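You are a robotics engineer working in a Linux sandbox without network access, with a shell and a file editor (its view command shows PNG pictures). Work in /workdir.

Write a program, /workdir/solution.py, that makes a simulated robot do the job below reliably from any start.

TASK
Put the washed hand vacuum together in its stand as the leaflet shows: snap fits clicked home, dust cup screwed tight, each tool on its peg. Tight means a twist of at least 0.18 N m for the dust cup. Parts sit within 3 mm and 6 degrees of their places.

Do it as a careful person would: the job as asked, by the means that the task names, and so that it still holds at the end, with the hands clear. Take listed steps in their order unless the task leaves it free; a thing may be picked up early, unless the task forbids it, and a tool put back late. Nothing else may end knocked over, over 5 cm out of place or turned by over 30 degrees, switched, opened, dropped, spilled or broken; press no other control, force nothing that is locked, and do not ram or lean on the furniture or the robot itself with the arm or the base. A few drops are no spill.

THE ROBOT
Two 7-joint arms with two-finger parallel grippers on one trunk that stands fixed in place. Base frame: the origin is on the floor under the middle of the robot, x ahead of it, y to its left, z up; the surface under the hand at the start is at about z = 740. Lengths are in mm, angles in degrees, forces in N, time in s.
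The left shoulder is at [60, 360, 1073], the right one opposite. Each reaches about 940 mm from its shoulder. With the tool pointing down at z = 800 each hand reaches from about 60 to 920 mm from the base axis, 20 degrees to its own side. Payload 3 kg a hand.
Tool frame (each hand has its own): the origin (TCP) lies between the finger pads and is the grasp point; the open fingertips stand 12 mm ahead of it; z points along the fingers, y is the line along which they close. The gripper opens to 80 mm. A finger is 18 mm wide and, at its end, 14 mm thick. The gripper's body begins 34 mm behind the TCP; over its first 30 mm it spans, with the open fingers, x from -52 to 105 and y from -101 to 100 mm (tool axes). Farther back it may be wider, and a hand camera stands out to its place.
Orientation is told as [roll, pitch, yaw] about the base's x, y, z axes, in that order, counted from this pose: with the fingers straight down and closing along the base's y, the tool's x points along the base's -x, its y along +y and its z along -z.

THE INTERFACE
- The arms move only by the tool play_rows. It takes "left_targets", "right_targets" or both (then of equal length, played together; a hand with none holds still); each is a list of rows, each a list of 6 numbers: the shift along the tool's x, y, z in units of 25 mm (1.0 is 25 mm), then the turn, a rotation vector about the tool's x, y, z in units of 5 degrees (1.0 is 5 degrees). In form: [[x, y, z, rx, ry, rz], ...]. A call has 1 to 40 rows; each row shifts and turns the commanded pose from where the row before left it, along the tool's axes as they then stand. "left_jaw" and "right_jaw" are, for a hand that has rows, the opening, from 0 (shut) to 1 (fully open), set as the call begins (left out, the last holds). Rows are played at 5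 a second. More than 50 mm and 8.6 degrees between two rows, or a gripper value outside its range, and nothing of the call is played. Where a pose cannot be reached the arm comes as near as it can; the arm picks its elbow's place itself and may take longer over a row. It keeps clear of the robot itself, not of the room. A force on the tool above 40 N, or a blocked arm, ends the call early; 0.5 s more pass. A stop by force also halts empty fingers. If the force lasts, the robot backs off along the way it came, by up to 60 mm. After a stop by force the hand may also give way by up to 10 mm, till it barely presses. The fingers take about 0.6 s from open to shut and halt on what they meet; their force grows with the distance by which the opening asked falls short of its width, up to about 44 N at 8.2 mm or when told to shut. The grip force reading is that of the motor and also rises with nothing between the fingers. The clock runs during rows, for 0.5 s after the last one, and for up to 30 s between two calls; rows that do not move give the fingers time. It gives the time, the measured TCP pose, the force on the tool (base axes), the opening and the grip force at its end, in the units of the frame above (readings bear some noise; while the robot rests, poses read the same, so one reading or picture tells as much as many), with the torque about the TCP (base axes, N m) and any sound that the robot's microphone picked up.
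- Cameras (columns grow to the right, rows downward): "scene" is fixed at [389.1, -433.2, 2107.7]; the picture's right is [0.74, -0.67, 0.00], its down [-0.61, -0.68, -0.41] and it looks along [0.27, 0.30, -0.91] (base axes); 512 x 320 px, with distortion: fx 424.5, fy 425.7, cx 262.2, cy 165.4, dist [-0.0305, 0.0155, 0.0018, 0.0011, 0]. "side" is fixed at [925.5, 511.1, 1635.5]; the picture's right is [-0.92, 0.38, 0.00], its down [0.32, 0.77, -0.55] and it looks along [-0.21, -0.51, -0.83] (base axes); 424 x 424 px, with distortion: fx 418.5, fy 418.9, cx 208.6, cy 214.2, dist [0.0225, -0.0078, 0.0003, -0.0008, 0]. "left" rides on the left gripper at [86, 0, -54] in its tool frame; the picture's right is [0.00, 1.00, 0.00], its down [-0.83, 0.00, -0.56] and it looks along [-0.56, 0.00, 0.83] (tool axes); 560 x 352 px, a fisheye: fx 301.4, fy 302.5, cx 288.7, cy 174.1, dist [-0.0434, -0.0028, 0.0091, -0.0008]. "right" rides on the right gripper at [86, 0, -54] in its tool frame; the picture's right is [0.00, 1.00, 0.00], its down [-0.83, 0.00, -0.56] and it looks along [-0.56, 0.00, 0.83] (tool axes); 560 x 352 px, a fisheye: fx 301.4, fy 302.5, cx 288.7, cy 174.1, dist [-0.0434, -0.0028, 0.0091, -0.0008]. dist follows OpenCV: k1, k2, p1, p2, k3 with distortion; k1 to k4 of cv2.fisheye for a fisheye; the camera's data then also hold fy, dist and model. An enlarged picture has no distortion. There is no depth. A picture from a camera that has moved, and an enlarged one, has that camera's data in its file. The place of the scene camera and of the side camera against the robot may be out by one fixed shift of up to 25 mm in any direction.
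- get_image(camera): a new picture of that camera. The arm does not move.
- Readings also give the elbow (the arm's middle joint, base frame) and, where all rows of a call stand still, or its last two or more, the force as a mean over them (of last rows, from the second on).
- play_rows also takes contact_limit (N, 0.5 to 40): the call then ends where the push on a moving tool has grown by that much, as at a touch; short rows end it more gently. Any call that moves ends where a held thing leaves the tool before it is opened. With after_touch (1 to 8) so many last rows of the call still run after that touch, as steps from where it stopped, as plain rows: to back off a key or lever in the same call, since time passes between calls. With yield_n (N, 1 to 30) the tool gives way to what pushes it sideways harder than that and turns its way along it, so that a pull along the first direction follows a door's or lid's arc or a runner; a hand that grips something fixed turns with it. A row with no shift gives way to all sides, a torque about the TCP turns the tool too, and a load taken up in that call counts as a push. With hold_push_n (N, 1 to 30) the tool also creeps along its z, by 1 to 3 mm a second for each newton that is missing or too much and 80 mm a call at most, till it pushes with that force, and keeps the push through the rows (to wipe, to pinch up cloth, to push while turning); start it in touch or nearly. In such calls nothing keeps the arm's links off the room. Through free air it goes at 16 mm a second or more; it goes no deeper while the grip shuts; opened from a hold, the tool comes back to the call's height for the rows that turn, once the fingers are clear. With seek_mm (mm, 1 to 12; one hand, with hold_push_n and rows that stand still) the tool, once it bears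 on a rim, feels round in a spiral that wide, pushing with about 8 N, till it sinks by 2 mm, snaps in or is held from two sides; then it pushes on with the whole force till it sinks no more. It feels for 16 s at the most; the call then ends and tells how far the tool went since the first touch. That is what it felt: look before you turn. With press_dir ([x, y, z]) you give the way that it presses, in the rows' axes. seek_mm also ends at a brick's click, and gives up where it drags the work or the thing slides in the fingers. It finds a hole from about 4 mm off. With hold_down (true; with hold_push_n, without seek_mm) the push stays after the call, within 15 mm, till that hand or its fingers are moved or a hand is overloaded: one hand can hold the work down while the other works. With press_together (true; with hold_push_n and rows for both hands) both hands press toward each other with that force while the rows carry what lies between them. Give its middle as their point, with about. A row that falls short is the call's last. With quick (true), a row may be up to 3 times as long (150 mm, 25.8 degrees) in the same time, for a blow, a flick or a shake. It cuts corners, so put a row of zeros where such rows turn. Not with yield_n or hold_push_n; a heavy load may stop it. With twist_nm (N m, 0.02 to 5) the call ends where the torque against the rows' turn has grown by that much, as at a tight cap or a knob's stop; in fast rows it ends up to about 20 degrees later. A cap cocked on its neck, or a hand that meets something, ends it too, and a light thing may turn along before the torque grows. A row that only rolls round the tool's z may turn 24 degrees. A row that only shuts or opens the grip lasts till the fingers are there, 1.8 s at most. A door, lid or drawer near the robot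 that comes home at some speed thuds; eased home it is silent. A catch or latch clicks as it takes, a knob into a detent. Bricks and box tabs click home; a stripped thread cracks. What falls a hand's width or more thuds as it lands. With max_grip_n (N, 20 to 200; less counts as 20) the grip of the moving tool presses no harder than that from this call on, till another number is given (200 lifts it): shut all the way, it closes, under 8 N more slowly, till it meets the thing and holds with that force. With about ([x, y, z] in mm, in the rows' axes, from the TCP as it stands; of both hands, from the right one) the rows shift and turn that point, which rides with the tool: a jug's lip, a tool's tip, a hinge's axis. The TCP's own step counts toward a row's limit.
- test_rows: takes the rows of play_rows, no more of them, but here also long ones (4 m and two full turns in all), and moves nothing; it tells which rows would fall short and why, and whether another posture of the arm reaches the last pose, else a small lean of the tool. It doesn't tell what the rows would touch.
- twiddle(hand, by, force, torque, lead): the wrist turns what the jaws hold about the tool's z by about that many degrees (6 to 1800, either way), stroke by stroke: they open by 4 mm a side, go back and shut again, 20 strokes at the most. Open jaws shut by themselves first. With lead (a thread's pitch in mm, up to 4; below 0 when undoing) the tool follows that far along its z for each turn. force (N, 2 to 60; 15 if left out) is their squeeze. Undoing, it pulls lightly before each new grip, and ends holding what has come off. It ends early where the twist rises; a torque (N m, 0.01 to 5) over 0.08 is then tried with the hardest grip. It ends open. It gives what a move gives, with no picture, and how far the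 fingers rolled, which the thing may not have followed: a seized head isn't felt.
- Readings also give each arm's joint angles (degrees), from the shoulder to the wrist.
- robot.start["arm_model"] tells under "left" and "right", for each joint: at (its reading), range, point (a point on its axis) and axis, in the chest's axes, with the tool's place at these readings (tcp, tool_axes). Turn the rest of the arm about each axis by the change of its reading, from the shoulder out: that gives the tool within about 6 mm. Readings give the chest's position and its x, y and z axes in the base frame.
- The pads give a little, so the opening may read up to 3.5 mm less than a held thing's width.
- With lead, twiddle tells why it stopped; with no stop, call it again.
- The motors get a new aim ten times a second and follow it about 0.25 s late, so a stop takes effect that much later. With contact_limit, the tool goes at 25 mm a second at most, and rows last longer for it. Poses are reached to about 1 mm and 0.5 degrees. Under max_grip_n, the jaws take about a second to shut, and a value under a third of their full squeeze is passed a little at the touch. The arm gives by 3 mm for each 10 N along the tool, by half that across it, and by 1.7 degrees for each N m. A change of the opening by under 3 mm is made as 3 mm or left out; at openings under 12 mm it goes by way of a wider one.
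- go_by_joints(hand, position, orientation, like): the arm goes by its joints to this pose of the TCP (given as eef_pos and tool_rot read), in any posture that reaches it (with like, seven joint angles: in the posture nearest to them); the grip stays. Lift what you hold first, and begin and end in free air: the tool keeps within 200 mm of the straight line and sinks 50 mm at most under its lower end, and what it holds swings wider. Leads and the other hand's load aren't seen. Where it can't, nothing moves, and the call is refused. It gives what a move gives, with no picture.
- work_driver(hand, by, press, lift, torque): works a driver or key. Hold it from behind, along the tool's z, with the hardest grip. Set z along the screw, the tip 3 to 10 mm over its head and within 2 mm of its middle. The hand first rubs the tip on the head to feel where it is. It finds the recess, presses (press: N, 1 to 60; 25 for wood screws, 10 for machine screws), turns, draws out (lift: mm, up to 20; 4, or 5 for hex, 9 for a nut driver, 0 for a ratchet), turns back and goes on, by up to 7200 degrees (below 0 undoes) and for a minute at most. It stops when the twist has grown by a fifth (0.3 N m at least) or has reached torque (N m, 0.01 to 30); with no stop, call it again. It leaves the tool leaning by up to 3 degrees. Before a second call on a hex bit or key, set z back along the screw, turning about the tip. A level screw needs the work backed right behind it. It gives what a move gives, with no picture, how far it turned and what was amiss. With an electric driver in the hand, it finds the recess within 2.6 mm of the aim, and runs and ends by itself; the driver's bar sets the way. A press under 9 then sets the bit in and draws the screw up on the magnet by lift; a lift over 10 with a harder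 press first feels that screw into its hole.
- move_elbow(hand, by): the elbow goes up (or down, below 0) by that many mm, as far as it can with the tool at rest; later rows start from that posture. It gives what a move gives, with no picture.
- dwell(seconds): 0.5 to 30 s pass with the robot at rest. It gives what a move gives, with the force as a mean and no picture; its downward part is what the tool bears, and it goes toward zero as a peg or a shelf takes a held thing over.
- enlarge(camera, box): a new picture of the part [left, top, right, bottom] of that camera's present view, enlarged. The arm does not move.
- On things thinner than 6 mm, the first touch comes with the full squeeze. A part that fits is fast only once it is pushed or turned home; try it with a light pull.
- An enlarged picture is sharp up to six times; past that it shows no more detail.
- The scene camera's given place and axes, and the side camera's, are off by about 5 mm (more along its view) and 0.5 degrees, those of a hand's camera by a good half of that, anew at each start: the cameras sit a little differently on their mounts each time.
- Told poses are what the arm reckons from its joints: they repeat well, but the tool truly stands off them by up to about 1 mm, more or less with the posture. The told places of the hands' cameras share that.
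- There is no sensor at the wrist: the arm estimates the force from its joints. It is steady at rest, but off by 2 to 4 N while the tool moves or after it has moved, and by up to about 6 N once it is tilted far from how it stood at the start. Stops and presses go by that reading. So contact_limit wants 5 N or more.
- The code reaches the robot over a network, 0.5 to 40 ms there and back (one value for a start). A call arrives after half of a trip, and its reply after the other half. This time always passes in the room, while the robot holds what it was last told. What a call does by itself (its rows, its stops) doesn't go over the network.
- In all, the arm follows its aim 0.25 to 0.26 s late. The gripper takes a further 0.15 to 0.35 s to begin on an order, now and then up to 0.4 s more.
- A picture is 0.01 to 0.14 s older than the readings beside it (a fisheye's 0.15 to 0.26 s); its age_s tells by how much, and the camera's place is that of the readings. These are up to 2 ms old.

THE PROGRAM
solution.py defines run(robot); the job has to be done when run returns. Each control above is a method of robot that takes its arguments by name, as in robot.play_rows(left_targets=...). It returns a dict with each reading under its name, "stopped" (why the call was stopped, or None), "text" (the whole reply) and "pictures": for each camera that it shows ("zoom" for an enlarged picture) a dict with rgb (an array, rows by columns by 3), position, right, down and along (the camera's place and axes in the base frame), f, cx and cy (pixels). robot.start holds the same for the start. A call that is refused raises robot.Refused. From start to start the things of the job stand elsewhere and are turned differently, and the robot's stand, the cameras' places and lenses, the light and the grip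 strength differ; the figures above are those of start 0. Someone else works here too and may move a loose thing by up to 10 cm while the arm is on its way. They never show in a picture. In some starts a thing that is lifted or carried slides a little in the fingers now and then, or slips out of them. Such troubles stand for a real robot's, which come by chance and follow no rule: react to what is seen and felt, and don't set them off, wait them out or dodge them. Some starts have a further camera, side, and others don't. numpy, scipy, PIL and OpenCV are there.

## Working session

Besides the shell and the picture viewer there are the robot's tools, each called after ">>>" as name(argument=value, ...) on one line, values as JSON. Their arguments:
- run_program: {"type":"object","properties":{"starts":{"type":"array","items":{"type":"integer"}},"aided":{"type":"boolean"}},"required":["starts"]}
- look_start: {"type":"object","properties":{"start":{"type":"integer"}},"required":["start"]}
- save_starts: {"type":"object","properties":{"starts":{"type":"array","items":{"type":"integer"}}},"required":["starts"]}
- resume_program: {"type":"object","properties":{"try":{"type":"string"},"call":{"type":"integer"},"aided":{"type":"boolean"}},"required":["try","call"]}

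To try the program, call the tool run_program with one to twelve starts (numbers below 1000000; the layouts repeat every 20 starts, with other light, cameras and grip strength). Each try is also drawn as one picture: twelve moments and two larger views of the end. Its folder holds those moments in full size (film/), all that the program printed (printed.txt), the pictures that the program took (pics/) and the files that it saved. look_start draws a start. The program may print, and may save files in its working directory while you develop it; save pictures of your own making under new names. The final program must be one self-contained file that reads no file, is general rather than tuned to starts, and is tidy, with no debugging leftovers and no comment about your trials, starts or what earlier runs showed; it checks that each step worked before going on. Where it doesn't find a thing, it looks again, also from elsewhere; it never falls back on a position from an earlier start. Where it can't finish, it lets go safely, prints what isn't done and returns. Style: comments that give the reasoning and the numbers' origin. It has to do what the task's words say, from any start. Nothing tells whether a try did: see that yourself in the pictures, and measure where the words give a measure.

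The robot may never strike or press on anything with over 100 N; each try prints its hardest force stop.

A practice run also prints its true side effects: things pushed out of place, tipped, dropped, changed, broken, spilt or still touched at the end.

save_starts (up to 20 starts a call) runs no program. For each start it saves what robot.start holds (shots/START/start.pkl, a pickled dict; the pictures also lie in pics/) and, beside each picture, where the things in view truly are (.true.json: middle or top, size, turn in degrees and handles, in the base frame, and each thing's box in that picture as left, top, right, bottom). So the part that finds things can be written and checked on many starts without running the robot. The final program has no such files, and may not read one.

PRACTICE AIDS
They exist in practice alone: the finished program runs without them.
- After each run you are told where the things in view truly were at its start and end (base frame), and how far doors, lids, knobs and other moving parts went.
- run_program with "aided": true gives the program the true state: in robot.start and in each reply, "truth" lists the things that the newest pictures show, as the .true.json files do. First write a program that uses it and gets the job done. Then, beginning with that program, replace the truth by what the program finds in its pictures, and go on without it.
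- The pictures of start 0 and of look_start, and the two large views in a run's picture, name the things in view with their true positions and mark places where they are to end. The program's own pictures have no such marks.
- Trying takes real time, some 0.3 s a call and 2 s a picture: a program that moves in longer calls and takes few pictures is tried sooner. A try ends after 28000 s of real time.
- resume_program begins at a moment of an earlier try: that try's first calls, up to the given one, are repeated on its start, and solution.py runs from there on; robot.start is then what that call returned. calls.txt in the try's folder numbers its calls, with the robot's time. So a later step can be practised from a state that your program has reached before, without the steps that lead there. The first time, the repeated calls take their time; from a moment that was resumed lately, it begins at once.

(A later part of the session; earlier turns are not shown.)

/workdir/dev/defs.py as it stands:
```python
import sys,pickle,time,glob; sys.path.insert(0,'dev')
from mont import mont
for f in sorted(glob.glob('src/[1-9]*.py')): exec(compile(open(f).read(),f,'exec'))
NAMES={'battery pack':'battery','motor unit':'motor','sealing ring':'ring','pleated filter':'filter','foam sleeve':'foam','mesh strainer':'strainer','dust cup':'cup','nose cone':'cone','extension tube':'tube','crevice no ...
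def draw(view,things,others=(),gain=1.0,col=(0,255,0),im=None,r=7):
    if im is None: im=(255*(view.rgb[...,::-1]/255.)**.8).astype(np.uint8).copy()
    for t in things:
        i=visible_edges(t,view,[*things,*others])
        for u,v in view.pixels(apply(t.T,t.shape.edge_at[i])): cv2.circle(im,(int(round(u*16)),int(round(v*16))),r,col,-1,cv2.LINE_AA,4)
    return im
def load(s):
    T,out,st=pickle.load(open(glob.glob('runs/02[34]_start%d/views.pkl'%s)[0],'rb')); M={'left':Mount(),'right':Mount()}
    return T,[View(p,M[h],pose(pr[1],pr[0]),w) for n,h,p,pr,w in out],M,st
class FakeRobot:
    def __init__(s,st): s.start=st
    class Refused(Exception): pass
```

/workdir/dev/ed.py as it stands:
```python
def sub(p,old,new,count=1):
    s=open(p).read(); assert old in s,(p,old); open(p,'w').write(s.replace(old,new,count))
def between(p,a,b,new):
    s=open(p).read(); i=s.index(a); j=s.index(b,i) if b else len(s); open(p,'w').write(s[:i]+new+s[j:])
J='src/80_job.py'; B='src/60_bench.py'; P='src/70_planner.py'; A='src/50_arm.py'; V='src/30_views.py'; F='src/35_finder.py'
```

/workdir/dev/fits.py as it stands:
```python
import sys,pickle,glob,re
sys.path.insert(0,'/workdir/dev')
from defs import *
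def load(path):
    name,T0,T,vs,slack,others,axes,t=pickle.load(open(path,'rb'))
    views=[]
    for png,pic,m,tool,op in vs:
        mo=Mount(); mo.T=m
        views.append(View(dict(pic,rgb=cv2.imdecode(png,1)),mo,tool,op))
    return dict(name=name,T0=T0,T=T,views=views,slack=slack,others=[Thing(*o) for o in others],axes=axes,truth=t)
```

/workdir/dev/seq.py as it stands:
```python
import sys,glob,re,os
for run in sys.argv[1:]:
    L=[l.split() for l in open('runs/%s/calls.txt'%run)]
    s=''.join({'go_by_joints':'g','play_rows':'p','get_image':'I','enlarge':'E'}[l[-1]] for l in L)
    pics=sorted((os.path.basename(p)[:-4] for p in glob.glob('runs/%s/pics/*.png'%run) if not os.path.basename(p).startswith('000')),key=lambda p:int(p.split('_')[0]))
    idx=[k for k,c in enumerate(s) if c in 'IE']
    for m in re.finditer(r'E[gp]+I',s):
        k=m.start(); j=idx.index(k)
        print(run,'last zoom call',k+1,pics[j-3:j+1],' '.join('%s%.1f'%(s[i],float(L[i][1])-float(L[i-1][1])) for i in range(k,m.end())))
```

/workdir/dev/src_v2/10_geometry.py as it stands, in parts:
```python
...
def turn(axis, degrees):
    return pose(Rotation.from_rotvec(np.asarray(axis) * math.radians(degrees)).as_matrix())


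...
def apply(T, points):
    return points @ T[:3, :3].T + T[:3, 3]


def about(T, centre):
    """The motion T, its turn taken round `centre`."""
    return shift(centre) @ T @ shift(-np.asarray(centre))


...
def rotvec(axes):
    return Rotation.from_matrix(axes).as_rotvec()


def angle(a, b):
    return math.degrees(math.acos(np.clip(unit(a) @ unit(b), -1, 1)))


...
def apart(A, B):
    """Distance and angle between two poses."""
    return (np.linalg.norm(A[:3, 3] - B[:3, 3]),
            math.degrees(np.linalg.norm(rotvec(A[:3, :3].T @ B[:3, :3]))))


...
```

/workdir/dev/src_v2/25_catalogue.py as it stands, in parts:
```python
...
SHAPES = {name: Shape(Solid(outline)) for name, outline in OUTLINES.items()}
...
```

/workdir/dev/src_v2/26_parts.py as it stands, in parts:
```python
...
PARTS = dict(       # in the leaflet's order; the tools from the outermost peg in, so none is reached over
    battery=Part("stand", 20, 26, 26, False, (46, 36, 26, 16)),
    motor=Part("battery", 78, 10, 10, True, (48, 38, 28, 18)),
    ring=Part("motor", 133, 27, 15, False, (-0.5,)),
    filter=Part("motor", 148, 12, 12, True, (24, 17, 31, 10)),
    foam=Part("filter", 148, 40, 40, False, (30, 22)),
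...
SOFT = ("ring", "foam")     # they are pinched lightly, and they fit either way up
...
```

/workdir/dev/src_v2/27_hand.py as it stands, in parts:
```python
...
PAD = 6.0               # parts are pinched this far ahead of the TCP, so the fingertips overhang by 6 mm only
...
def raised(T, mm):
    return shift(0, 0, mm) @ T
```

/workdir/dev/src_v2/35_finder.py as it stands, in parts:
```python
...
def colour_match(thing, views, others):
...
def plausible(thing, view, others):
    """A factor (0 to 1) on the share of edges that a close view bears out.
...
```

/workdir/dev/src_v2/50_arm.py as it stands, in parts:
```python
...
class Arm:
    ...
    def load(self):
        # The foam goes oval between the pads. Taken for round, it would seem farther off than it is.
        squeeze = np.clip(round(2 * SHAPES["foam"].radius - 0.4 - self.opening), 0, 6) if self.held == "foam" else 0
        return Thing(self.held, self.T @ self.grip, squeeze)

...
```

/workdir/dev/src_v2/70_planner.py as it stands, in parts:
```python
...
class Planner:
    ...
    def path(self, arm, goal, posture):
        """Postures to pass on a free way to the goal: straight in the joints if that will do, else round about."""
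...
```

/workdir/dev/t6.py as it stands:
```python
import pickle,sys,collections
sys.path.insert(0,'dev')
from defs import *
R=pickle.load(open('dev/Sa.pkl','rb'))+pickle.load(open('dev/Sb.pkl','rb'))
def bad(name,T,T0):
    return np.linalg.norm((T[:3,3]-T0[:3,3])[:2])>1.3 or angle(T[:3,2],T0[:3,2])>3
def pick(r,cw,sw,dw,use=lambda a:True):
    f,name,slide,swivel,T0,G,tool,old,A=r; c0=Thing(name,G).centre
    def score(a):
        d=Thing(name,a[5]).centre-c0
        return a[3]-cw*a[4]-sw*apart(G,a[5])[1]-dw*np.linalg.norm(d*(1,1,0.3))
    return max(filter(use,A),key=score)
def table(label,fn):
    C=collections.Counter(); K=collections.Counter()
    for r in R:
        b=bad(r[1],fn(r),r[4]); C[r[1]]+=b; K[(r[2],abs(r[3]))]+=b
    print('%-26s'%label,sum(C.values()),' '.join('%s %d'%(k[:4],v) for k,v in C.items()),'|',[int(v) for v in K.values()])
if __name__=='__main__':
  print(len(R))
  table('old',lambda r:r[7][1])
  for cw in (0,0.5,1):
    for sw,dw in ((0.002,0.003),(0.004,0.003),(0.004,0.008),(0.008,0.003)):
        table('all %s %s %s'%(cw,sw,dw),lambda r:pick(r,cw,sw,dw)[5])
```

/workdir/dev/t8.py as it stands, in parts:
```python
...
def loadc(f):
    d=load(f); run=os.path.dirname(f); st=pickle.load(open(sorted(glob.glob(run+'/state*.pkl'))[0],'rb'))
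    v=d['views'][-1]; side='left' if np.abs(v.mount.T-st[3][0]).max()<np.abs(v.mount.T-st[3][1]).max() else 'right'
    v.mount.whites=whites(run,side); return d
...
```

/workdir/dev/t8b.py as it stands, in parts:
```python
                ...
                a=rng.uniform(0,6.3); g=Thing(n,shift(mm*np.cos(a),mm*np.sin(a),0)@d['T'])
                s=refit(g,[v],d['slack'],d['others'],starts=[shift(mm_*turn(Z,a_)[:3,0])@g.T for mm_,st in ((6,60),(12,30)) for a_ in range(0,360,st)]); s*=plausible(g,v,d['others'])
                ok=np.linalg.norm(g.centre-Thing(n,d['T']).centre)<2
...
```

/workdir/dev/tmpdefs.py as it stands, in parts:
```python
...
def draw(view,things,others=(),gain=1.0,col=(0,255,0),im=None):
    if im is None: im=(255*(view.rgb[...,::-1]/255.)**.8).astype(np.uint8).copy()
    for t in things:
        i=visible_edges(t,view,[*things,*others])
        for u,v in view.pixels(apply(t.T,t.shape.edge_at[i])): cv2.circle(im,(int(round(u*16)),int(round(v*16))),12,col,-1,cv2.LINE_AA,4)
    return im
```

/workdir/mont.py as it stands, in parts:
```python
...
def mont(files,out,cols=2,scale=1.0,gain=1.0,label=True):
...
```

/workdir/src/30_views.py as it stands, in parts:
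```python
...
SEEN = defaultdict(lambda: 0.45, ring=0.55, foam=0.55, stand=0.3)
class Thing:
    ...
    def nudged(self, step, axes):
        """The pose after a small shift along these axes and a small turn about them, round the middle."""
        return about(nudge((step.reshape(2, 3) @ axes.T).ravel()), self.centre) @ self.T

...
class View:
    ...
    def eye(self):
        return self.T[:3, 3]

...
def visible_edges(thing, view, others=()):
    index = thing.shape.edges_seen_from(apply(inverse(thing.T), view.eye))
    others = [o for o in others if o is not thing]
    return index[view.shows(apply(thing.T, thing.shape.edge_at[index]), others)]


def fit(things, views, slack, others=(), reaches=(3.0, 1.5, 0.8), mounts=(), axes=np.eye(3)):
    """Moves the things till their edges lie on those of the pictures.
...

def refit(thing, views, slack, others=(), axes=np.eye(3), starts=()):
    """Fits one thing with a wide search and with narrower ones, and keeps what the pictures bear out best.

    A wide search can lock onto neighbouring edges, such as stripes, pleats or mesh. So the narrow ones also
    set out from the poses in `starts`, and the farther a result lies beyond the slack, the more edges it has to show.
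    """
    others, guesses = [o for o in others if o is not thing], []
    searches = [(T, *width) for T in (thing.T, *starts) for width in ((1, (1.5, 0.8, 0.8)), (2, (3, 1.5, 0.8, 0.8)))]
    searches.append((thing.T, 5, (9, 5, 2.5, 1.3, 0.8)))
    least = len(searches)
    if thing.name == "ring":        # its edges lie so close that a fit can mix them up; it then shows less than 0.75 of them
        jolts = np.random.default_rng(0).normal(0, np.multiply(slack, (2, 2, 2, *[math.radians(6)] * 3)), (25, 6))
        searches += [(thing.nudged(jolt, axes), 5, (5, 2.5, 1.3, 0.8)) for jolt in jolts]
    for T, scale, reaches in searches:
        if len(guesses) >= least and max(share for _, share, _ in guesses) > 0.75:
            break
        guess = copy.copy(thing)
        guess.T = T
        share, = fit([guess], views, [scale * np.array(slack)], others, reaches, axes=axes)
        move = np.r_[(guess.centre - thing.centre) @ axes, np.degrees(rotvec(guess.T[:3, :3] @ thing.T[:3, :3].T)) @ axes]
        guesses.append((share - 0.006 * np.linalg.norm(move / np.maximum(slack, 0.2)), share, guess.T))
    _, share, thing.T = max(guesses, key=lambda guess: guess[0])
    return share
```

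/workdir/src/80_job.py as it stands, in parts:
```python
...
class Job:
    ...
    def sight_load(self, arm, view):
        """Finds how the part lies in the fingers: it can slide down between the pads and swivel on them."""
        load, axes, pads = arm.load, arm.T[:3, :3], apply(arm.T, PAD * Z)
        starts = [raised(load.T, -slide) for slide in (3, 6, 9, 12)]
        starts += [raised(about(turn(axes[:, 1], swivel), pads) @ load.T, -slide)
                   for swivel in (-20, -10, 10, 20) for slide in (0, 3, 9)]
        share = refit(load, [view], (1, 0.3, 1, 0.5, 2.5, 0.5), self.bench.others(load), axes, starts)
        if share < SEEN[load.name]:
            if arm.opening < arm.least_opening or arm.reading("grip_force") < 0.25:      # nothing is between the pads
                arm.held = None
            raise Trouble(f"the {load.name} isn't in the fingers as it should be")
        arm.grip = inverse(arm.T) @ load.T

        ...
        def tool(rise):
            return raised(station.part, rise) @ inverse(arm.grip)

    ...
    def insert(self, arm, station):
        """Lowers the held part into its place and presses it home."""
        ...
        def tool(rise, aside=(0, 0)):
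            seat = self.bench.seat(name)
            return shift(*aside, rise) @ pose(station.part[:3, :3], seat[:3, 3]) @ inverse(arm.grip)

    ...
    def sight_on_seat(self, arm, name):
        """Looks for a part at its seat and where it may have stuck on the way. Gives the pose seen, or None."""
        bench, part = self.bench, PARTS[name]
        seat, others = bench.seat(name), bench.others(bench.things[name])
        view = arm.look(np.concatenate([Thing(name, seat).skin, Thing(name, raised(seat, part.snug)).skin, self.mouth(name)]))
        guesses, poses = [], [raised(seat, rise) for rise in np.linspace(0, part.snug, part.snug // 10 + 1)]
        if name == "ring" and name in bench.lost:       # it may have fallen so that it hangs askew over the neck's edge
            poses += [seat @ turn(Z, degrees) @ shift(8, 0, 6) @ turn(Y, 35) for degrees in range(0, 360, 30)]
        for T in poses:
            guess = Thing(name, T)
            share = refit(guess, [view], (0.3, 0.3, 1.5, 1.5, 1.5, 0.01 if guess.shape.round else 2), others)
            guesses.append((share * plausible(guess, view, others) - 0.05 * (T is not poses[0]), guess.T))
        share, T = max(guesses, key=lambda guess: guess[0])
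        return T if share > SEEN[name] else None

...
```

```bash
cd /workdir && export OMP_NUM_THREADS=1 OPENBLAS_NUM_THREADS=1; cat > dev/t9.py <<'P'
from t8 import *
D=collections.defaultdict(list)
for f in sorted(glob.glob('runs/0[45]*/fit*.pkl')):
    name,T0,T,vs,slack,others,axes,t=pickle.load(open(f,'rb'))
    if t and tuple(slack[:3])==(0.3,0.3,1.5) and name in sys.argv[1:] and np.linalg.norm(Thing(name,T).centre-t['centre'])<3 and apart(T0,T)[0]<2: D[name].append(f)
for n,L in D.items():
    C=collections.defaultdict(collections.Counter); part=PARTS[n]
    for f in L[::max(1,len(L)//10)][:10]:
        d=loadc(f); v=d['views'][0]
        if not v.mount.whites: continue
        for mm in (0,3,5,7,9):
            seat=raised(d['T0'],-mm)
            for mode in ('old','new'):
                G=[]
                for k,rise in enumerate(np.linspace(0,part.snug,part.snug//10+1)):
                    g=Thing(n,raised(seat,rise))
                    s=refit(g,[v],d['slack'],d['others'],starts=[raised(g.T,r) for r in (3,6,9)] if mode=='new' else ())
                    G.append((s*plausible(g,v,d['others'])-0.05*(k>0),g.T))
                s,T=max(G,key=lambda g:g[0])
                C[mode,mm]['no' if s<SEEN[n] else 'ok' if abs(T[2,3]-d['T'][2,3])<1 else 'BAD']+=1
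    for mode in ('old','new'): print(n,mode,' '.join('%d:%d/%d/%d'%(mm,c['ok'],c['no'],c['BAD']) for (m,mm),c in C.items() if m==mode),flush=True)
P
python dev/t9.py strainer motor filter cone crevice tube > dev/a.txt 2>&1 & python dev/t9.py battery foam cup mattress brush ring > dev/b.txt 2>&1; wait; cat dev/a.txt dev/b.txt
```

```text
motor old 0:10/0/0 3:10/0/0 5:10/0/0 7:9/1/0 9:10/0/0
motor new 0:10/0/0 3:10/0/0 5:10/0/0 7:10/0/0 9:10/0/0
strainer old 0:10/0/0 3:10/0/0 5:9/0/1 7:9/0/1 9:10/0/0
strainer new 0:10/0/0 3:10/0/0 5:10/0/0 7:10/0/0 9:10/0/0
cone old 0:10/0/0 3:10/0/0 5:10/0/0 7:10/0/0 9:10/0/0
cone new 0:10/0/0 3:10/0/0 5:10/0/0 7:10/0/0 9:10/0/0
tube old 0:9/1/0 3:9/1/0 5:9/1/0 7:8/1/1 9:9/1/0
tube new 0:9/1/0 3:9/1/0 5:9/1/0 7:9/1/0 9:9/1/0
crevice old 0:10/0/0 3:9/0/1 5:9/0/1 7:7/0/3 9:7/0/3
crevice new 0:10/0/0 3:9/0/1 5:9/0/1 7:10/0/0 9:10/0/0
filter old 0:10/0/0 3:7/2/1 5:7/2/1 7:8/1/1 9:8/1/1
filter new 0:10/0/0 3:10/0/0 5:10/0/0 7:10/0/0 9:10/0/0
tube 0:15/1/0 3:15/1/0 6:15/1/0 10:15/1/0 15:15/1/0 25:0/15/1 40:0/16/0 70:0/16/0 right [0.69 0.73 0.83] wrong [0.11 0.35 0.52]
battery old 0:10/0/0 3:10/0/0 5:10/0/0 7:10/0/0 9:10/0/0
battery new 0:10/0/0 3:10/0/0 5:10/0/0 7:10/0/0 9:10/0/0
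ring old 0:10/0/0 3:10/0/0 5:10/0/0 7:9/0/1 9:10/0/0
ring new 0:10/0/0 3:10/0/0 5:10/0/0 7:10/0/0 9:10/0/0
foam old 0:10/0/0 3:10/0/0 5:10/0/0 7:10/0/0 9:10/0/0
foam new 0:10/0/0 3:10/0/0 5:10/0/0 7:10/0/0 9:10/0/0
cup old 0:10/0/0 3:10/0/0 5:10/0/0 7:9/0/1 9:9/0/1
cup new 0:10/0/0 3:10/0/0 5:10/0/0 7:10/0/0 9:10/0/0
mattress old 0:10/0/0 3:10/0/0 5:10/0/0 7:10/0/0 9:9/0/1
mattress new 0:10/0/0 3:10/0/0 5:10/0/0 7:10/0/0 9:9/0/1
brush old 0:10/0/0 3:10/0/0 5:10/0/0 7:10/0/0 9:10/0/0
brush new 0:10/0/0 3:10/0/0 5:10/0/0 7:10/0/0 9:10/0/0
/0 3:16/0/0 6:16/0/0 10:16/0/0 15:13/3/0 25:1/15/0 40:0/15/1 70:0/16/0 right [0.85 0.86 0.9 ] wrong [0.   0.24 0.61]
```

```bash
cd /workdir && export OMP_NUM_THREADS=1 OPENBLAS_NUM_THREADS=1; sed -i -e "s/((6,60),(12,30))/((9,45),)/" dev/t8b.py
timeout 570 python dev/t8b.py strainer motor filter cone crevice tube > dev/a.txt 2>&1 & timeout 570 python dev/t8b.py battery foam cup mattress brush ring > dev/b.txt 2>&1; wait; cat dev/a.txt dev/b.txt
```

```text
cone 0:16/0/0 3:16/0/0 6:16/0/0 10:16/0/0 15:2/14/0 25:0/16/0 40:0/16/0 70:0/16/0 right [0.63 0.71 0.78] wrong [0.13 0.25 0.28]
crevice 0:15/1/0 3:15/1/0 6:15/1/0 10:15/1/0 15:3/10/3 25:0/16/0 40:0/15/1 70:0/16/0 right [0.75 0.78 0.91] wrong [0.   0.35 0.59]
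filter 0:16/0/0 3:15/0/1 6:16/0/0 10:15/0/1 15:0/12/4 25:0/16/0 40:0/16/0 70:0/16/0 right [0.46 0.55 0.7 ] wrong [0.13 0.43 0.54]
strainer 0:16/0/0 3:16/0/0 6:16/0/0 10:15/0/1 15:3/6/7 25:0/14/2 40:0/15/1 70:0/16/0 right [0.58 0.66 0.74] wrong [0.09 0.51 0.63]
motor 0:16/0/0 3:16/0/0 6:16/0/0 10:16/0/0 15:0/15/1 25:0/15/1 40:0/15/1 70:0/16/0 right [0.71 0.71 0.82] wrong [0.23 0.39 0.5 ]
tube 0:15/1/0 3:15/1/0 6:15/1/0 10:15/1/0 15:2/11/3 25:0/15/1 40:0/16/0 70:0/16/0 right [0.31 0.73 0.83] wrong [0.12 0.35 0.56]
brush 0:16/0/0 3:16/0/0 6:16/0/0 10:16/0/0 15:1/15/0 25:0/16/0 40:0/16/0 70:0/16/0 right [0.41 0.85 0.88] wrong [0.02 0.23 0.35]
mattress 0:16/0/0 3:16/0/0 6:16/0/0 10:16/0/0 15:1/15/0 25:0/16/0 40:0/16/0 70:0/16/0 right [0.62 0.66 0.73] wrong [0.1  0.31 0.38]
cup 0:16/0/0 3:16/0/0 6:16/0/0 10:16/0/0 15:0/16/0 25:0/16/0 40:0/16/0 70:0/16/0 right [0.35 0.52 0.61] wrong [0.17 0.3  0.4 ]
ring 0:15/1/0 3:15/1/0 6:13/1/2 10:15/1/0 15:3/11/2 25:0/16/0 40:0/16/0 70:0/16/0 right [0.26 0.71 0.87] wrong [0.07 0.51 0.69]
battery 0:16/0/0 3:16/0/0 6:15/0/1 10:16/0/0 15:0/16/0 25:0/16/0 40:0/16/0 70:0/16/0 right [0.57 0.63 0.73] wrong [0.13 0.3  0.71]
foam 0:16/0/0 3:16/0/0 6:16/0/0 10:16/0/0 15:1/15/0 25:1/15/0 40:0/15/1 70:0/16/0 right [0.85 0.86 0.9 ] wrong [0.01 0.3  0.58]
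```

```bash
cd /workdir && export OMP_NUM_THREADS=1 OPENBLAS_NUM_THREADS=1; cat > dev/t10.py <<'P'
from t8 import *
D=pickle.load(open('dev/inhand.pkl','rb'))
n=sys.argv[1]; good=[]; seen=set()
for f,tilt,tt,err in D[n]:
    d=loadc(f); v=d['views'][0]
    key=v.told.tobytes()+v.rgb[100].tobytes()
    if not v.mount.whites or key in seen: continue
    seen.add(key)
    sq=np.clip(round(2*SHAPES['foam'].radius-0.4-v.opening),0,6) if n=='foam' else 0
    ld=Thing(n,d['T0'],sq); axes,pads=v.tool[:3,:3],apply(v.tool,PAD*Z)
    starts=[raised(ld.T,-s) for s in (3,6,9,12)]+[raised(about(turn(axes[:,1],w),pads)@ld.T,-s) for w in (-20,-10,10,20) for s in (0,3,9)]
    t0=time.process_time(); s=refit(ld,[v],d['slack'],d['others'],axes,starts); t0=time.process_time()-t0
    c=colour_match(ld,[v],d['others']); ne=len(visible_edges(ld,v,d['others'])); err=np.linalg.norm(ld.centre-d['truth']['centre'])
    if err<4: good.append((s,c,ne,t0,*apart(ld.T,d['T'])))
    if err>=4 or s<0.6 or c<0.2 or ne<80: print(f,'%.2f colour %.2f edges %d err %.1f opening %.1f'%(s,c,ne,err,v.opening))
print(n,len(good)); print(np.round(np.percentile(good,[0,5,50,95,100],axis=0).T,2))
P
timeout 570 python dev/t10.py ring > dev/a.txt 2>&1 & timeout 570 python dev/t10.py foam > dev/b.txt 2>&1; wait; cat dev/a.txt dev/b.txt
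```

```text
runs/042_start483/fit068.pkl 0.23 colour 0.00 edges 270 err 132.0 opening 47.7
runs/050_start2007/fit044.pkl 0.34 colour 0.01 edges 222 err 130.6 opening 47.0
runs/050_start2013/fit050.pkl 0.36 colour 0.05 edges 214 err 130.9 opening 46.9
runs/050_start2013/fit065.pkl 0.23 colour 0.00 edges 266 err 137.8 opening 46.9
runs/050_start2016/fit049.pkl 0.21 colour 0.00 edges 252 err 144.4 opening 47.3
runs/050_start2016/fit060.pkl 0.36 colour 0.00 edges 146 err 132.7 opening 46.9
runs/058_start1014/fit037.pkl 0.24 colour 0.01 edges 279 err 138.5 opening 48.6
ring 212
[[7.2000e-01 7.7000e-01 8.6000e-01 9.2000e-01 9.4000e-01]
 [2.6000e-01 3.9000e-01 4.8000e-01 5.5000e-01 6.3000e-01]
 [1.3100e+02 1.6900e+02 2.5100e+02 2.6345e+02 2.7400e+02]
 [4.2000e-01 4.8000e-01 5.9000e-01 7.0000e-01 1.0400e+00]
 [0.0000e+00 0.0000e+00 0.0000e+00 6.0000e-02 3.9200e+00]
 [0.0000e+00 0.0000e+00 0.0000e+00 6.0000e-02 5.7600e+00]]
runs/042_start505/fit065.pkl 0.44 colour 0.02 edges 143 err 329.2 opening 30.8
runs/042_start505/fit074.pkl 0.97 colour 0.78 edges 79 err 0.6 opening 31.0
runs/042_start505/fit075.pkl 0.98 colour 0.79 edges 79 err 1.0 opening 31.0
runs/042_start505/fit077.pkl 0.97 colour 0.81 edges 79 err 0.8 opening 31.0
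runs/042_start505/fit079.pkl 0.98 colour 0.80 edges 79 err 0.6 opening 31.0
runs/050_start2010/fit100.pkl 0.89 colour 0.84 edges 77 err 3.0 opening 30.4
runs/050_start2010/fit101.pkl 0.88 colour 0.84 edges 77 err 2.7 opening 30.5
runs/050_start2010/fit103.pkl 0.84 colour 0.83 edges 77 err 3.5 opening 30.6
runs/050_start2010/fit105.pkl 0.96 colour 0.82 edges 76 err 2.3 opening 30.1
foam 100
[[  0.71   0.8    0.86   0.92   0.98]
 [  0.66   0.68   0.72   0.81   0.84]
 [ 76.    79.   155.   159.05 168.  ]
 [  0.46   0.49   0.56   0.63   0.65]
 [  0.     0.     0.     0.     9.37]
 [  0.     0.     0.     0.    20.51]]
```

```bash
cd /workdir && export OMP_NUM_THREADS=1 OPENBLAS_NUM_THREADS=1; cat > dev/t11.py <<'P'
from t8 import *
D=pickle.load(open('dev/inhand.pkl','rb'))
for n in sys.argv[1:]:
  seen=set(); k=0
  for f,tilt,tt,err in D[n]:
    d=load(f); v=d['views'][0]
    key=v.told.tobytes()+v.rgb[100].tobytes()
    if key in seen: continue
    seen.add(key); k+=1
    sq=np.clip(round(2*SHAPES['foam'].radius-0.4-v.opening),0,6) if n=='foam' else 0
    ld=Thing(n,d['T0'],sq); axes,pads=v.tool[:3,:3],apply(v.tool,PAD*Z)
    starts=[raised(ld.T,-s) for s in (3,6,9,12)]+[raised(about(turn(axes[:,1],w),pads)@ld.T,-s) for w in (-20,-10,10,20) for s in (0,3,9)]
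    s=refit(ld,[v],d['slack'],d['others'],axes,starts); mm,dg=apart(ld.T,d['T'])
    if mm>0.8 or dg>1.2: print(f,n,'%.2f apart %.1f %.1f tilt old %.1f new %.1f true %d err old %.1f new %.1f'%(s,mm,dg,tilt,angle(ld.axis,Z),tt,err,np.linalg.norm(ld.centre-d['truth']['centre'])),flush=True)
  print(n,k,'done',time.process_time(),flush=True)
P
(python dev/t11.py foam strainer motor filter cone crevice tube > dev/a.txt 2>&1 &) ; (python dev/t11.py ring battery cup mattress brush  > dev/b.txt 2>&1 &); sleep 560; cat dev/a.txt dev/b.txt
```

```text
runs/042_start412/fit073.pkl foam 0.85 apart 9.4 20.5 tilt old 20.8 new 0.4 true 0 err old 4.1 new 0.6
foam 101 done 58.126314814
strainer 79 done 105.207832529
runs/040_start43/fit031.pkl motor 0.75 apart 4.2 4.4 tilt old 90.2 new 85.9 true 90 err old 1.2 new 2.0
runs/053_start2003/fit035.pkl motor 0.81 apart 2.2 2.2 tilt old 90.2 new 88.0 true 90 err old 1.3 new 1.9
motor 163 done 242.006649663
filter 109 done 300.508175169
cone 73 done 347.145571491
crevice 82 done 409.230579075
runs/040_start56/fit151.pkl tube 0.72 apart 3.3 1.4 tilt old 0.7 new 0.7 true 0 err old 0.4 new 2.4
runs/040_start56/fit154.pkl tube 0.75 apart 0.8 0.4 tilt old 0.2 new 0.2 true 0 err old 0.6 new 1.1
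runs/042_start505/fit190.pkl tube 0.72 apart 4.4 2.3 tilt old 0.6 new 2.9 true 1 err old 1.3 new 2.7
tube 75 done 469.29599626
runs/050_start2007/fit044.pkl ring 0.34 apart 3.8 8.7 tilt old 15.2 new 10.6 true 0 err old 127.1 new 130.6
runs/050_start2013/fit050.pkl ring 0.36 apart 4.5 2.7 tilt old 87.4 new 89.3 true 90 err old 130.2 new 130.9
runs/050_start2013/fit065.pkl ring 0.23 apart 6.6 3.2 tilt old 0.9 new 3.8 true 180 err old 132.2 new 137.8
runs/050_start2016/fit049.pkl ring 0.21 apart 2.1 15.8 tilt old 9.6 new 6.2 true 180 err old 146.2 new 144.4
runs/050_start2016/fit060.pkl ring 0.36 apart 3.0 19.6 tilt old 2.3 new 21.9 true 180 err old 131.4 new 132.7
runs/053_start2013/fit048.pkl ring 0.87 apart 3.8 5.8 tilt old 5.7 new 0.7 true 2 err old 4.6 new 1.2
runs/053_start2016/fit058.pkl ring 0.79 apart 3.7 2.2 tilt old 4.9 new 7.1 true 7 err old 3.4 new 1.3
runs/054_start2002/fit044.pkl ring 0.86 apart 3.9 1.4 tilt old 1.4 new 1.4 true 1 err old 4.6 new 1.1
runs/055_start2011/fit047.pkl ring 0.88 apart 2.1 4.0 tilt old 2.5 new 6.4 true 6 err old 1.3 new 1.9
ring 219 done 133.733396578
runs/040_start56/fit014.pkl battery 0.85 apart 14.7 1.3 tilt old 0.8 new 0.5 true 0 err old 14.8 new 0.5
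battery 165 done 277.901997072
cup 75 done 347.104989791
mattress 80 done 405.81140011
brush 72 done 454.20125953
```

```bash
cd /workdir && export OMP_NUM_THREADS=1 OPENBLAS_NUM_THREADS=1; cat > dev/t12.py <<'P'
from t8 import *
import t6
ims=[]
for f in 'runs/040_start43/fit031.pkl runs/053_start2003/fit035.pkl runs/040_start56/fit151.pkl runs/042_start505/fit190.pkl'.split():
    d=load(f); v=d['views'][0]; n=d['name']
    ld=Thing(n,d['T0']); axes,pads=v.tool[:3,:3],apply(v.tool,PAD*Z)
    starts=[raised(ld.T,-s) for s in (3,6,9,12)]+[raised(about(turn(axes[:,1],w),pads)@ld.T,-s) for w in (-20,-10,10,20) for s in (0,3,9)]
    o=Thing(n,d['T0']); print(f,refit(o,[v],d['slack'],d['others'],axes),refit(ld,[v],d['slack'],d['others'],axes,starts),np.round((ld.T-o.T)[:3,3],1))
    ims.append(draw(v,[ld],im=draw(v,[o],r=14),col=(0,0,255),r=10))
mont(ims,'v/m.png',2,1)
SL=np.array((1,0.3,1,0.5,2.5,0.5))
def p2(r,h):
    f,name,slide,swivel,T0,G,tool,old,A=r; c0=Thing(name,G).centre; axes=tool[:3,:3]
    def score(a):
        mv=np.r_[(Thing(name,a[5]).centre-c0)@axes,np.degrees(rotvec(a[5][:3,:3]@G[:3,:3].T))@axes]
        return a[3]-0.006*np.linalg.norm(mv/SL)-h*(a[:2]!=(0,0))
    return max([a for a in A if a[2]<5 or a[:2]==(0,0)],key=score)[5]
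for h in (0,.01,.02,.03,.05): t6.table('h %s'%h,lambda r:p2(r,h))
P
python dev/t12.py
```

```text
runs/040_start43/fit031.pkl 0.7201405608143304 0.7511650797352994 [-0.7  0.2 -4.1]
runs/053_start2003/fit035.pkl 0.7615871295759216 0.8052821311604891 [-0.2 -0.4 -2.1]
runs/040_start56/fit151.pkl 0.7120068944192919 0.7237839194841563 [3.1 1.  0.1]
runs/042_start505/fit190.pkl 0.7027933852443243 0.7204820854163314 [0.5 4.3 0.4]
h 0                        7 stra 5 moto 0 filt 0 cone 0 crev 1 tube 0 batt 0 foam 0 cup 0 matt 1 brus 0 ring 0 | [0, 0, 0, 0, 0, 1, 6]
h 0.01                     7 stra 5 moto 0 filt 0 cone 0 crev 1 tube 0 batt 0 foam 0 cup 0 matt 1 brus 0 ring 0 | [0, 0, 0, 0, 0, 1, 6]
h 0.02                     8 stra 6 moto 0 filt 0 cone 0 crev 1 tube 0 batt 0 foam 0 cup 0 matt 1 brus 0 ring 0 | [0, 0, 0, 0, 0, 2, 6]
h 0.03                     9 stra 7 moto 0 filt 0 cone 0 crev 1 tube 0 batt 0 foam 0 cup 0 matt 1 brus 0 ring 0 | [0, 1, 0, 0, 0, 2, 6]
h 0.05                     10 stra 8 moto 0 filt 0 cone 0 crev 1 tube 0 batt 0 foam 0 cup 0 matt 1 brus 0 ring 0 | [0, 1, 0, 1, 0, 2, 6]
```

View /workdir/v/m.png

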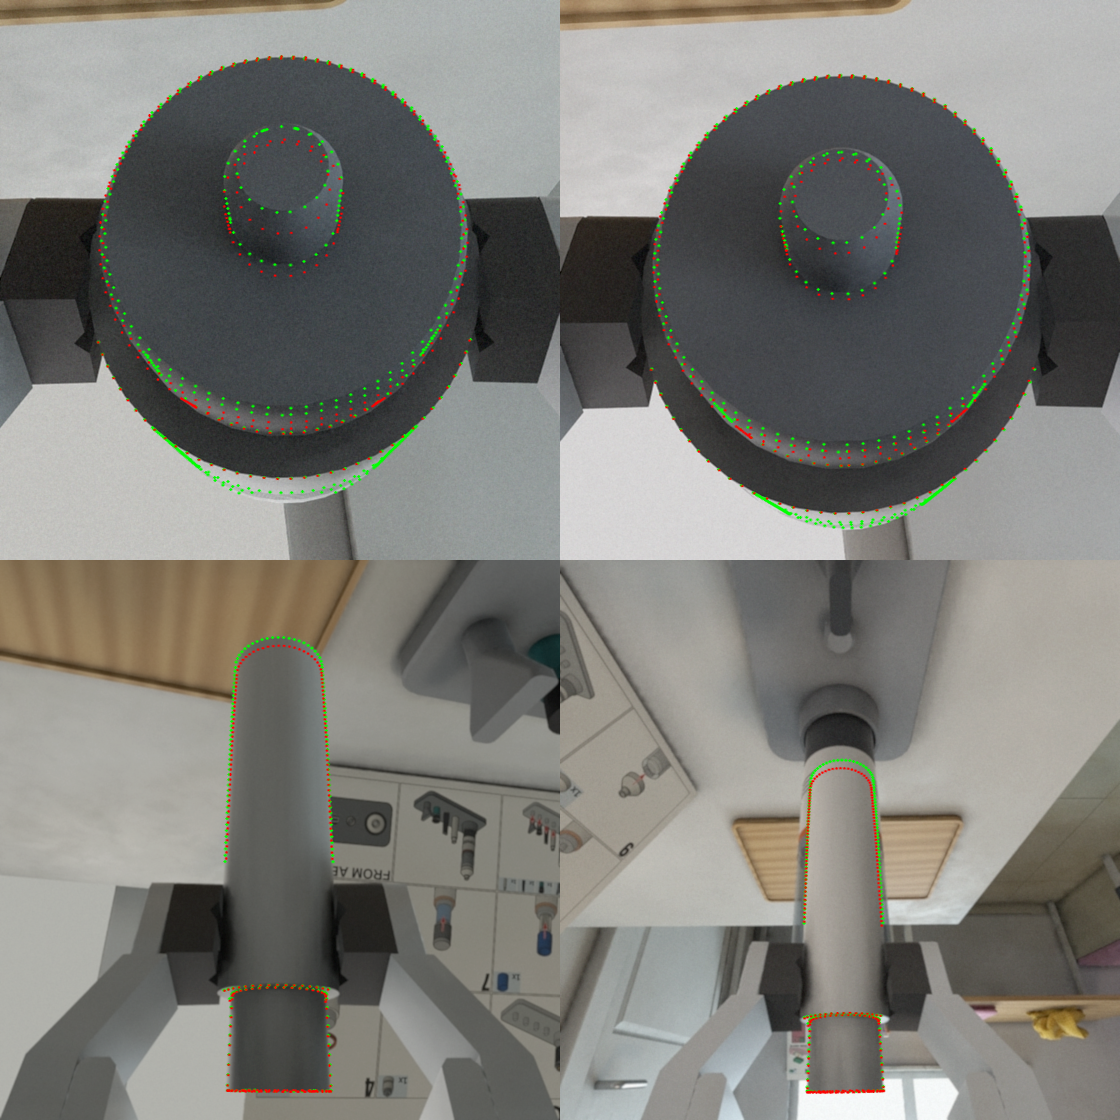

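```bash
cd /workdir && export OMP_NUM_THREADS=1 OPENBLAS_NUM_THREADS=1; python - <<'P'
import sys; sys.path.insert(0,'dev')
from ed import *
between(V,'def refit(',None,'''def refit(thing, views, slack, others=(), axes=np.eye(3), starts=()):
    """Fits one thing with a wide search and with narrower ones, and keeps what the pictures bear out best.

    A wide search can lock onto neighbouring edges, such as stripes, pleats or mesh. So the narrower ones
    also set out from the poses in `starts`. Most often, though, the thing is just where it was thought:
    a result from elsewhere, or one beyond the slack, has to show more edges than chance would add.
    """
    others, guesses = [o for o in others if o is not thing], []
    searches = [(T, *width) for T in (thing.T, *starts) for width in ((1, (1.5, 0.8, 0.8)), (2, (3, 1.5, 0.8, 0.8)))]
    searches.append((thing.T, 5, (9, 5, 2.5, 1.3, 0.8)))
    least = len(searches)
    if thing.name == "ring":        # its edges lie so close that a fit can mix them up; it then shows less than 0.75 of them
        jolts = np.random.default_rng(0).normal(0, np.multiply(slack, (2, 2, 2, *[math.radians(6)] * 3)), (25, 6))
        searches += [(thing.nudged(jolt, axes), 5, (5, 2.5, 1.3, 0.8)) for jolt in jolts]
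    for T, scale, reaches in searches:
        if len(guesses) >= least and max(share for _, share, _ in guesses) > 0.75:
            break
        guess = copy.copy(thing)
        guess.T = T
        share, = fit([guess], views, [scale * np.array(slack)], others, reaches, axes=axes)
        move = np.r_[(guess.centre - thing.centre) @ axes, np.degrees(rotvec(guess.T[:3, :3] @ thing.T[:3, :3].T)) @ axes]
        handicap = 0.025 * (T is not thing.T) + 0.006 * np.linalg.norm(move / np.maximum(slack, 0.2))
        guesses.append((share - handicap, share, guess.T))
    _, share, thing.T = max(guesses, key=lambda guess: guess[0])
    return share
''')
sub(J,"""self.bench.others(load), axes, starts)
""","""self.bench.others(load), axes, starts)
        if load.name in SOFT:       # a light pinch hardly shuts when it loses its part, so the colour has to bear it out too
            share *= plausible(load, view, self.bench.others(load))
""")
sub(J,"""            share = refit(guess, [view], (0.3, 0.3, 1.5, 1.5, 1.5, 0.01 if guess.shape.round else 2), others)
""","""            share = refit(guess, [view], (0.3, 0.3, 1.5, 1.5, 1.5, 0.01 if guess.shape.round else 2), others,
                          starts=[raised(T, rise) for rise in (3, 6, 9)])
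""")
P
grep -n "E[gp]" dev/seq.py >/dev/null; python dev/seq.py 057_start1019 045_start100{0,1,2,3,4,5,6,7,8,9}; cat runs/057_start1019/printed.txt; grep -c "slipped out" runs/*/printed.txt | grep -v ":0"
```

```text
057_start1019 last zoom call 129 ['137_zoom', '141_zoom', '148_zoom', '153_zoom'] E0.0 p1.9 p1.5 g1.6 g1.7 p1.2 p1.5 g1.7 g1.8 p1.1 I0.0
057_start1019 last zoom call 553 ['591_zoom', '598_zoom', '603_zoom', '605_zoom'] E0.0 p2.8 p1.9 p2.5 p1.5 p1.7 p1.5 g1.4 g1.4 p1.1 p1.5 g1.8 g1.8 p1.1 I0.0
057_start1019 last zoom call 634 ['677_zoom', '681_zoom', '684_zoom', '689_zoom'] E0.0 g2.3 p1.3 p1.6 g2.2 g1.4 p1.9 p1.3 g2.5 g1.8 p1.1 I0.0
057_start1019 last zoom call 712 ['752_zoom', '757_zoom', '763_zoom', '769_zoom'] E0.0 g2.3 g2.2 g1.5 p1.9 p1.3 g1.2 g1.1 p1.1 I0.0
057_start1019 last zoom call 851 ['891_zoom', '898_zoom', '905_zoom', '911_zoom'] E0.0 g2.6 g1.2 g2.1 p1.1 p1.3 g1.2 g1.3 p1.1 I0.0
057_start1019 last zoom call 982 ['1033_zoom', '1036_zoom', '1040_zoom', '1045_zoom'] E0.0 g2.0 g1.5 g1.5 p1.1 p2.0 g1.2 g1.2 p1.1 I0.0
057_start1019 last zoom call 1113 ['1167_zoom', '1170_zoom', '1174_zoom', '1178_zoom'] E0.0 g2.1 g2.1 g1.3 g1.4 p1.8 p1.4 g1.1 g1.2 p1.1 I0.0
057_start1019 last zoom call 1244 ['1299_zoom', '1304_zoom', '1309_zoom', '1312_zoom'] E0.0 g2.6 g2.2 p1.8 p1.4 g1.1 g1.2 p1.1 I0.0
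045_start1000 last zoom call 138 ['146_zoom', '149_zoom', '157_zoom', '162_zoom'] E0.0 p1.7 p1.7 g2.1 g2.3 g2.1 p1.1 p1.5 g1.8 g1.8 p1.1 I0.0
045_start1000 last zoom call 223 ['241_zoom', '247_zoom', '250_zoom', '255_zoom'] E0.1 g1.8 g2.0 p1.3 p1.7 g1.4 g1.5 g1.5 p1.2 p1.9 g1.8 g1.8 p1.1 I0.0
045_start1000 last zoom call 302 ['323_zoom', '328_zoom', '336_zoom', '340_zoom'] E0.0 p1.8 g2.1 g1.5 g2.1 p1.9 I0.0
045_start1000 last zoom call 438 ['462_zoom', '468_zoom', '478_zoom', '484_zoom'] E0.0 p1.8 g1.8 g2.5 g1.8 p1.9 I0.0
045_start1000 last zoom call 505 ['539_right', '545_zoom', '549_zoom', '554_zoom'] E0.0 p1.6 p1.3 g1.4 g1.5 g1.4 p1.1 p1.3 g1.8 g1.8 p1.1 I0.0
045_start1000 last zoom call 582 ['618_zoom', '621_zoom', '629_zoom', '633_zoom'] E0.0 p1.8 g2.2 g2.2 p1.9 I0.0
045_start1000 last zoom call 647 ['687_right', '692_zoom', '696_zoom', '701_zoom'] E0.0 p1.5 p1.4 g1.4 g1.4 g1.4 g1.4 p1.1 p1.4 g1.8 g1.7 p1.2 I0.0
045_start1000 last zoom call 727 ['767_zoom', '772_zoom', '779_zoom', '783_zoom'] E0.0 p1.7 g1.7 g1.6 p1.1 I0.0
045_start1000 last zoom call 862 ['905_zoom', '909_zoom', '917_zoom', '921_zoom'] E0.0 p1.7 g2.2 g2.2 g2.1 p1.1 I0.0
045_start1002 last zoom call 134 ['141_zoom', '145_zoom', '152_zoom', '158_zoom'] E0.0 p1.7 p1.7 g2.0 g2.0 g1.9 p1.1 p1.5 g1.8 g1.7 p1.1 I0.0
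045_start1003 last zoom call 128 ['136_zoom', '139_zoom', '147_zoom', '152_zoom'] E0.1 p1.7 p1.7 g2.1 g2.0 g2.0 p1.2 p1.7 g1.8 g1.8 p1.1 I0.1
045_start1003 last zoom call 276 ['301_zoom', '305_zoom', '312_zoom', '314_zoom'] E0.0 p1.6 p1.5 p5.1 g2.2 g2.2 g1.6 g1.6 p1.1 p1.8 g1.8 g1.8 p1.1 I0.0
045_start1003 last zoom call 394 ['424_zoom', '431_zoom', '434_zoom', '439_zoom'] E0.1 p1.6 p1.6 g2.2 g1.5 p1.1 p2.5 g1.8 g1.8 p1.2 I0.0
045_start1004 last zoom call 219 ['232_zoom', '243_zoom', '250_zoom', '252_zoom'] E0.0 p1.8 p1.3 p1.7 p5.1 g1.6 g1.5 p1.1 p1.7 g1.8 g1.7 p1.1 I0.0
045_start1005 last zoom call 377 ['364_zoom', '366_zoom', '421_zoom', '423_zoom'] E0.0 p1.9 p1.9 p4.0 g1.7 g2.2 g1.5 p1.1 p1.7 g1.8 g1.8 p1.1 I0.0
045_start1006 last zoom call 202 ['182_zoom', '184_zoom', '233_zoom', '236_zoom'] E0.0 p1.6 p1.7 g2.2 g1.3 g1.4 p1.1 p2.5 g1.8 g1.7 p1.2 I0.0
045_start1006 last zoom call 267 ['290_right', '294_right', '302_zoom', '305_zoom'] E0.0 p7.3 p1.3 g2.4 g2.3 p1.1 p1.3 g2.6 g1.7 p1.2 I0.0
045_start1007 last zoom call 111 ['116_zoom', '120_zoom', '127_zoom', '132_zoom'] E0.0 p1.8 p1.7 g1.6 g1.4 p1.1 p1.8 g1.8 g1.7 p1.2 I0.0
045_start1008 last zoom call 429 ['466_zoom', '468_zoom', '473_zoom', '477_zoom'] E0.0 p1.7 p1.8 p1.8 p1.5 g1.4 g1.3 g1.4 p1.1 p1.8 g1.8 g1.8 p1.1 I0.1
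the motor isn't where it was
the brush slipped out of the fingers
the brush slipped out of the fingers
the brush isn't to be seen
the brush isn't to be seen
the brush isn't to be seen
the brush isn't to be seen
the brush isn't to be seen
Not done: the brush isn't in its place; the crevice isn't in its place; the tube isn't in its place
runs/031_start2/printed.txt:1
runs/034_start11/printed.txt:1
runs/034_start12/printed.txt:2
runs/034_start13/printed.txt:1
runs/034_start8/printed.txt:1
runs/035_start15/printed.txt:2
runs/035_start16/printed.txt:4
runs/035_start18/printed.txt:3
runs/035_start19/printed.txt:7
runs/036_start20/printed.txt:2
runs/036_start31/printed.txt:4
runs/036_start35/printed.txt:2
runs/036_start38/printed.txt:6
runs/037_start20/printed.txt:6
runs/037_start35/printed.txt:8
runs/038_start58/printed.txt:2
runs/040_start222/printed.txt:1
runs/040_start59/printed.txt:1
runs/041_start20/printed.txt:1
runs/042_start412/printed.txt:5
runs/042_start433/printed.txt:3
runs/042_start454/printed.txt:4
runs/042_start461/printed.txt:4
runs/042_start483/printed.txt:2
runs/042_start505/printed.txt:5
runs/042_start529/printed.txt:1
runs/042_start557/printed.txt:5
runs/045_start1000/printed.txt:1
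runs/045_start1008/printed.txt:1
runs/050_start2000/printed.txt:1
runs/050_start2003/printed.txt:1
runs/050_start2006/printed.txt:1
runs/050_start2007/printed.txt:1
runs/050_start2010/printed.txt:6
runs/050_start2013/printed.txt:1
runs/050_start2016/printed.txt:1
runs/050_start2018/printed.txt:2
runs/053_start2000/printed.txt:1
runs/053_start2003/printed.txt:1
runs/053_start2006/printed.txt:1
runs/053_start2007/printed.txt:1
runs/053_start2010/printed.txt:1
runs/053_start2013/printed.txt:1
runs/053_start2016/printed.txt:1
runs/053_start2018/printed.txt:1
runs/054_start2001/printed.txt:1
runs/054_start2002/printed.txt:1
runs/054_start2004/printed.txt:1
runs/054_start2005/printed.txt:2
runs/054_start2008/printed.txt:1
runs/054_start2009/printed.txt:1
runs/054_start2011/printed.txt:1
runs/054_start2012/printed.txt:1
runs/055_start2001/printed.txt:2
runs/055_start2002/printed.txt:1
runs/055_start2004/printed.txt:1
runs/055_start2011/printed.txt:1
runs/055_start2014/printed.txt:1
runs/055_start2015/printed.txt:1
runs/055_start2017/printed.txt:1
runs/055_start2019/printed.txt:1
runs/057_start1019/printed.txt:2
runs/058_start1011/printed.txt:1
runs/058_start1019/printed.txt:1
```

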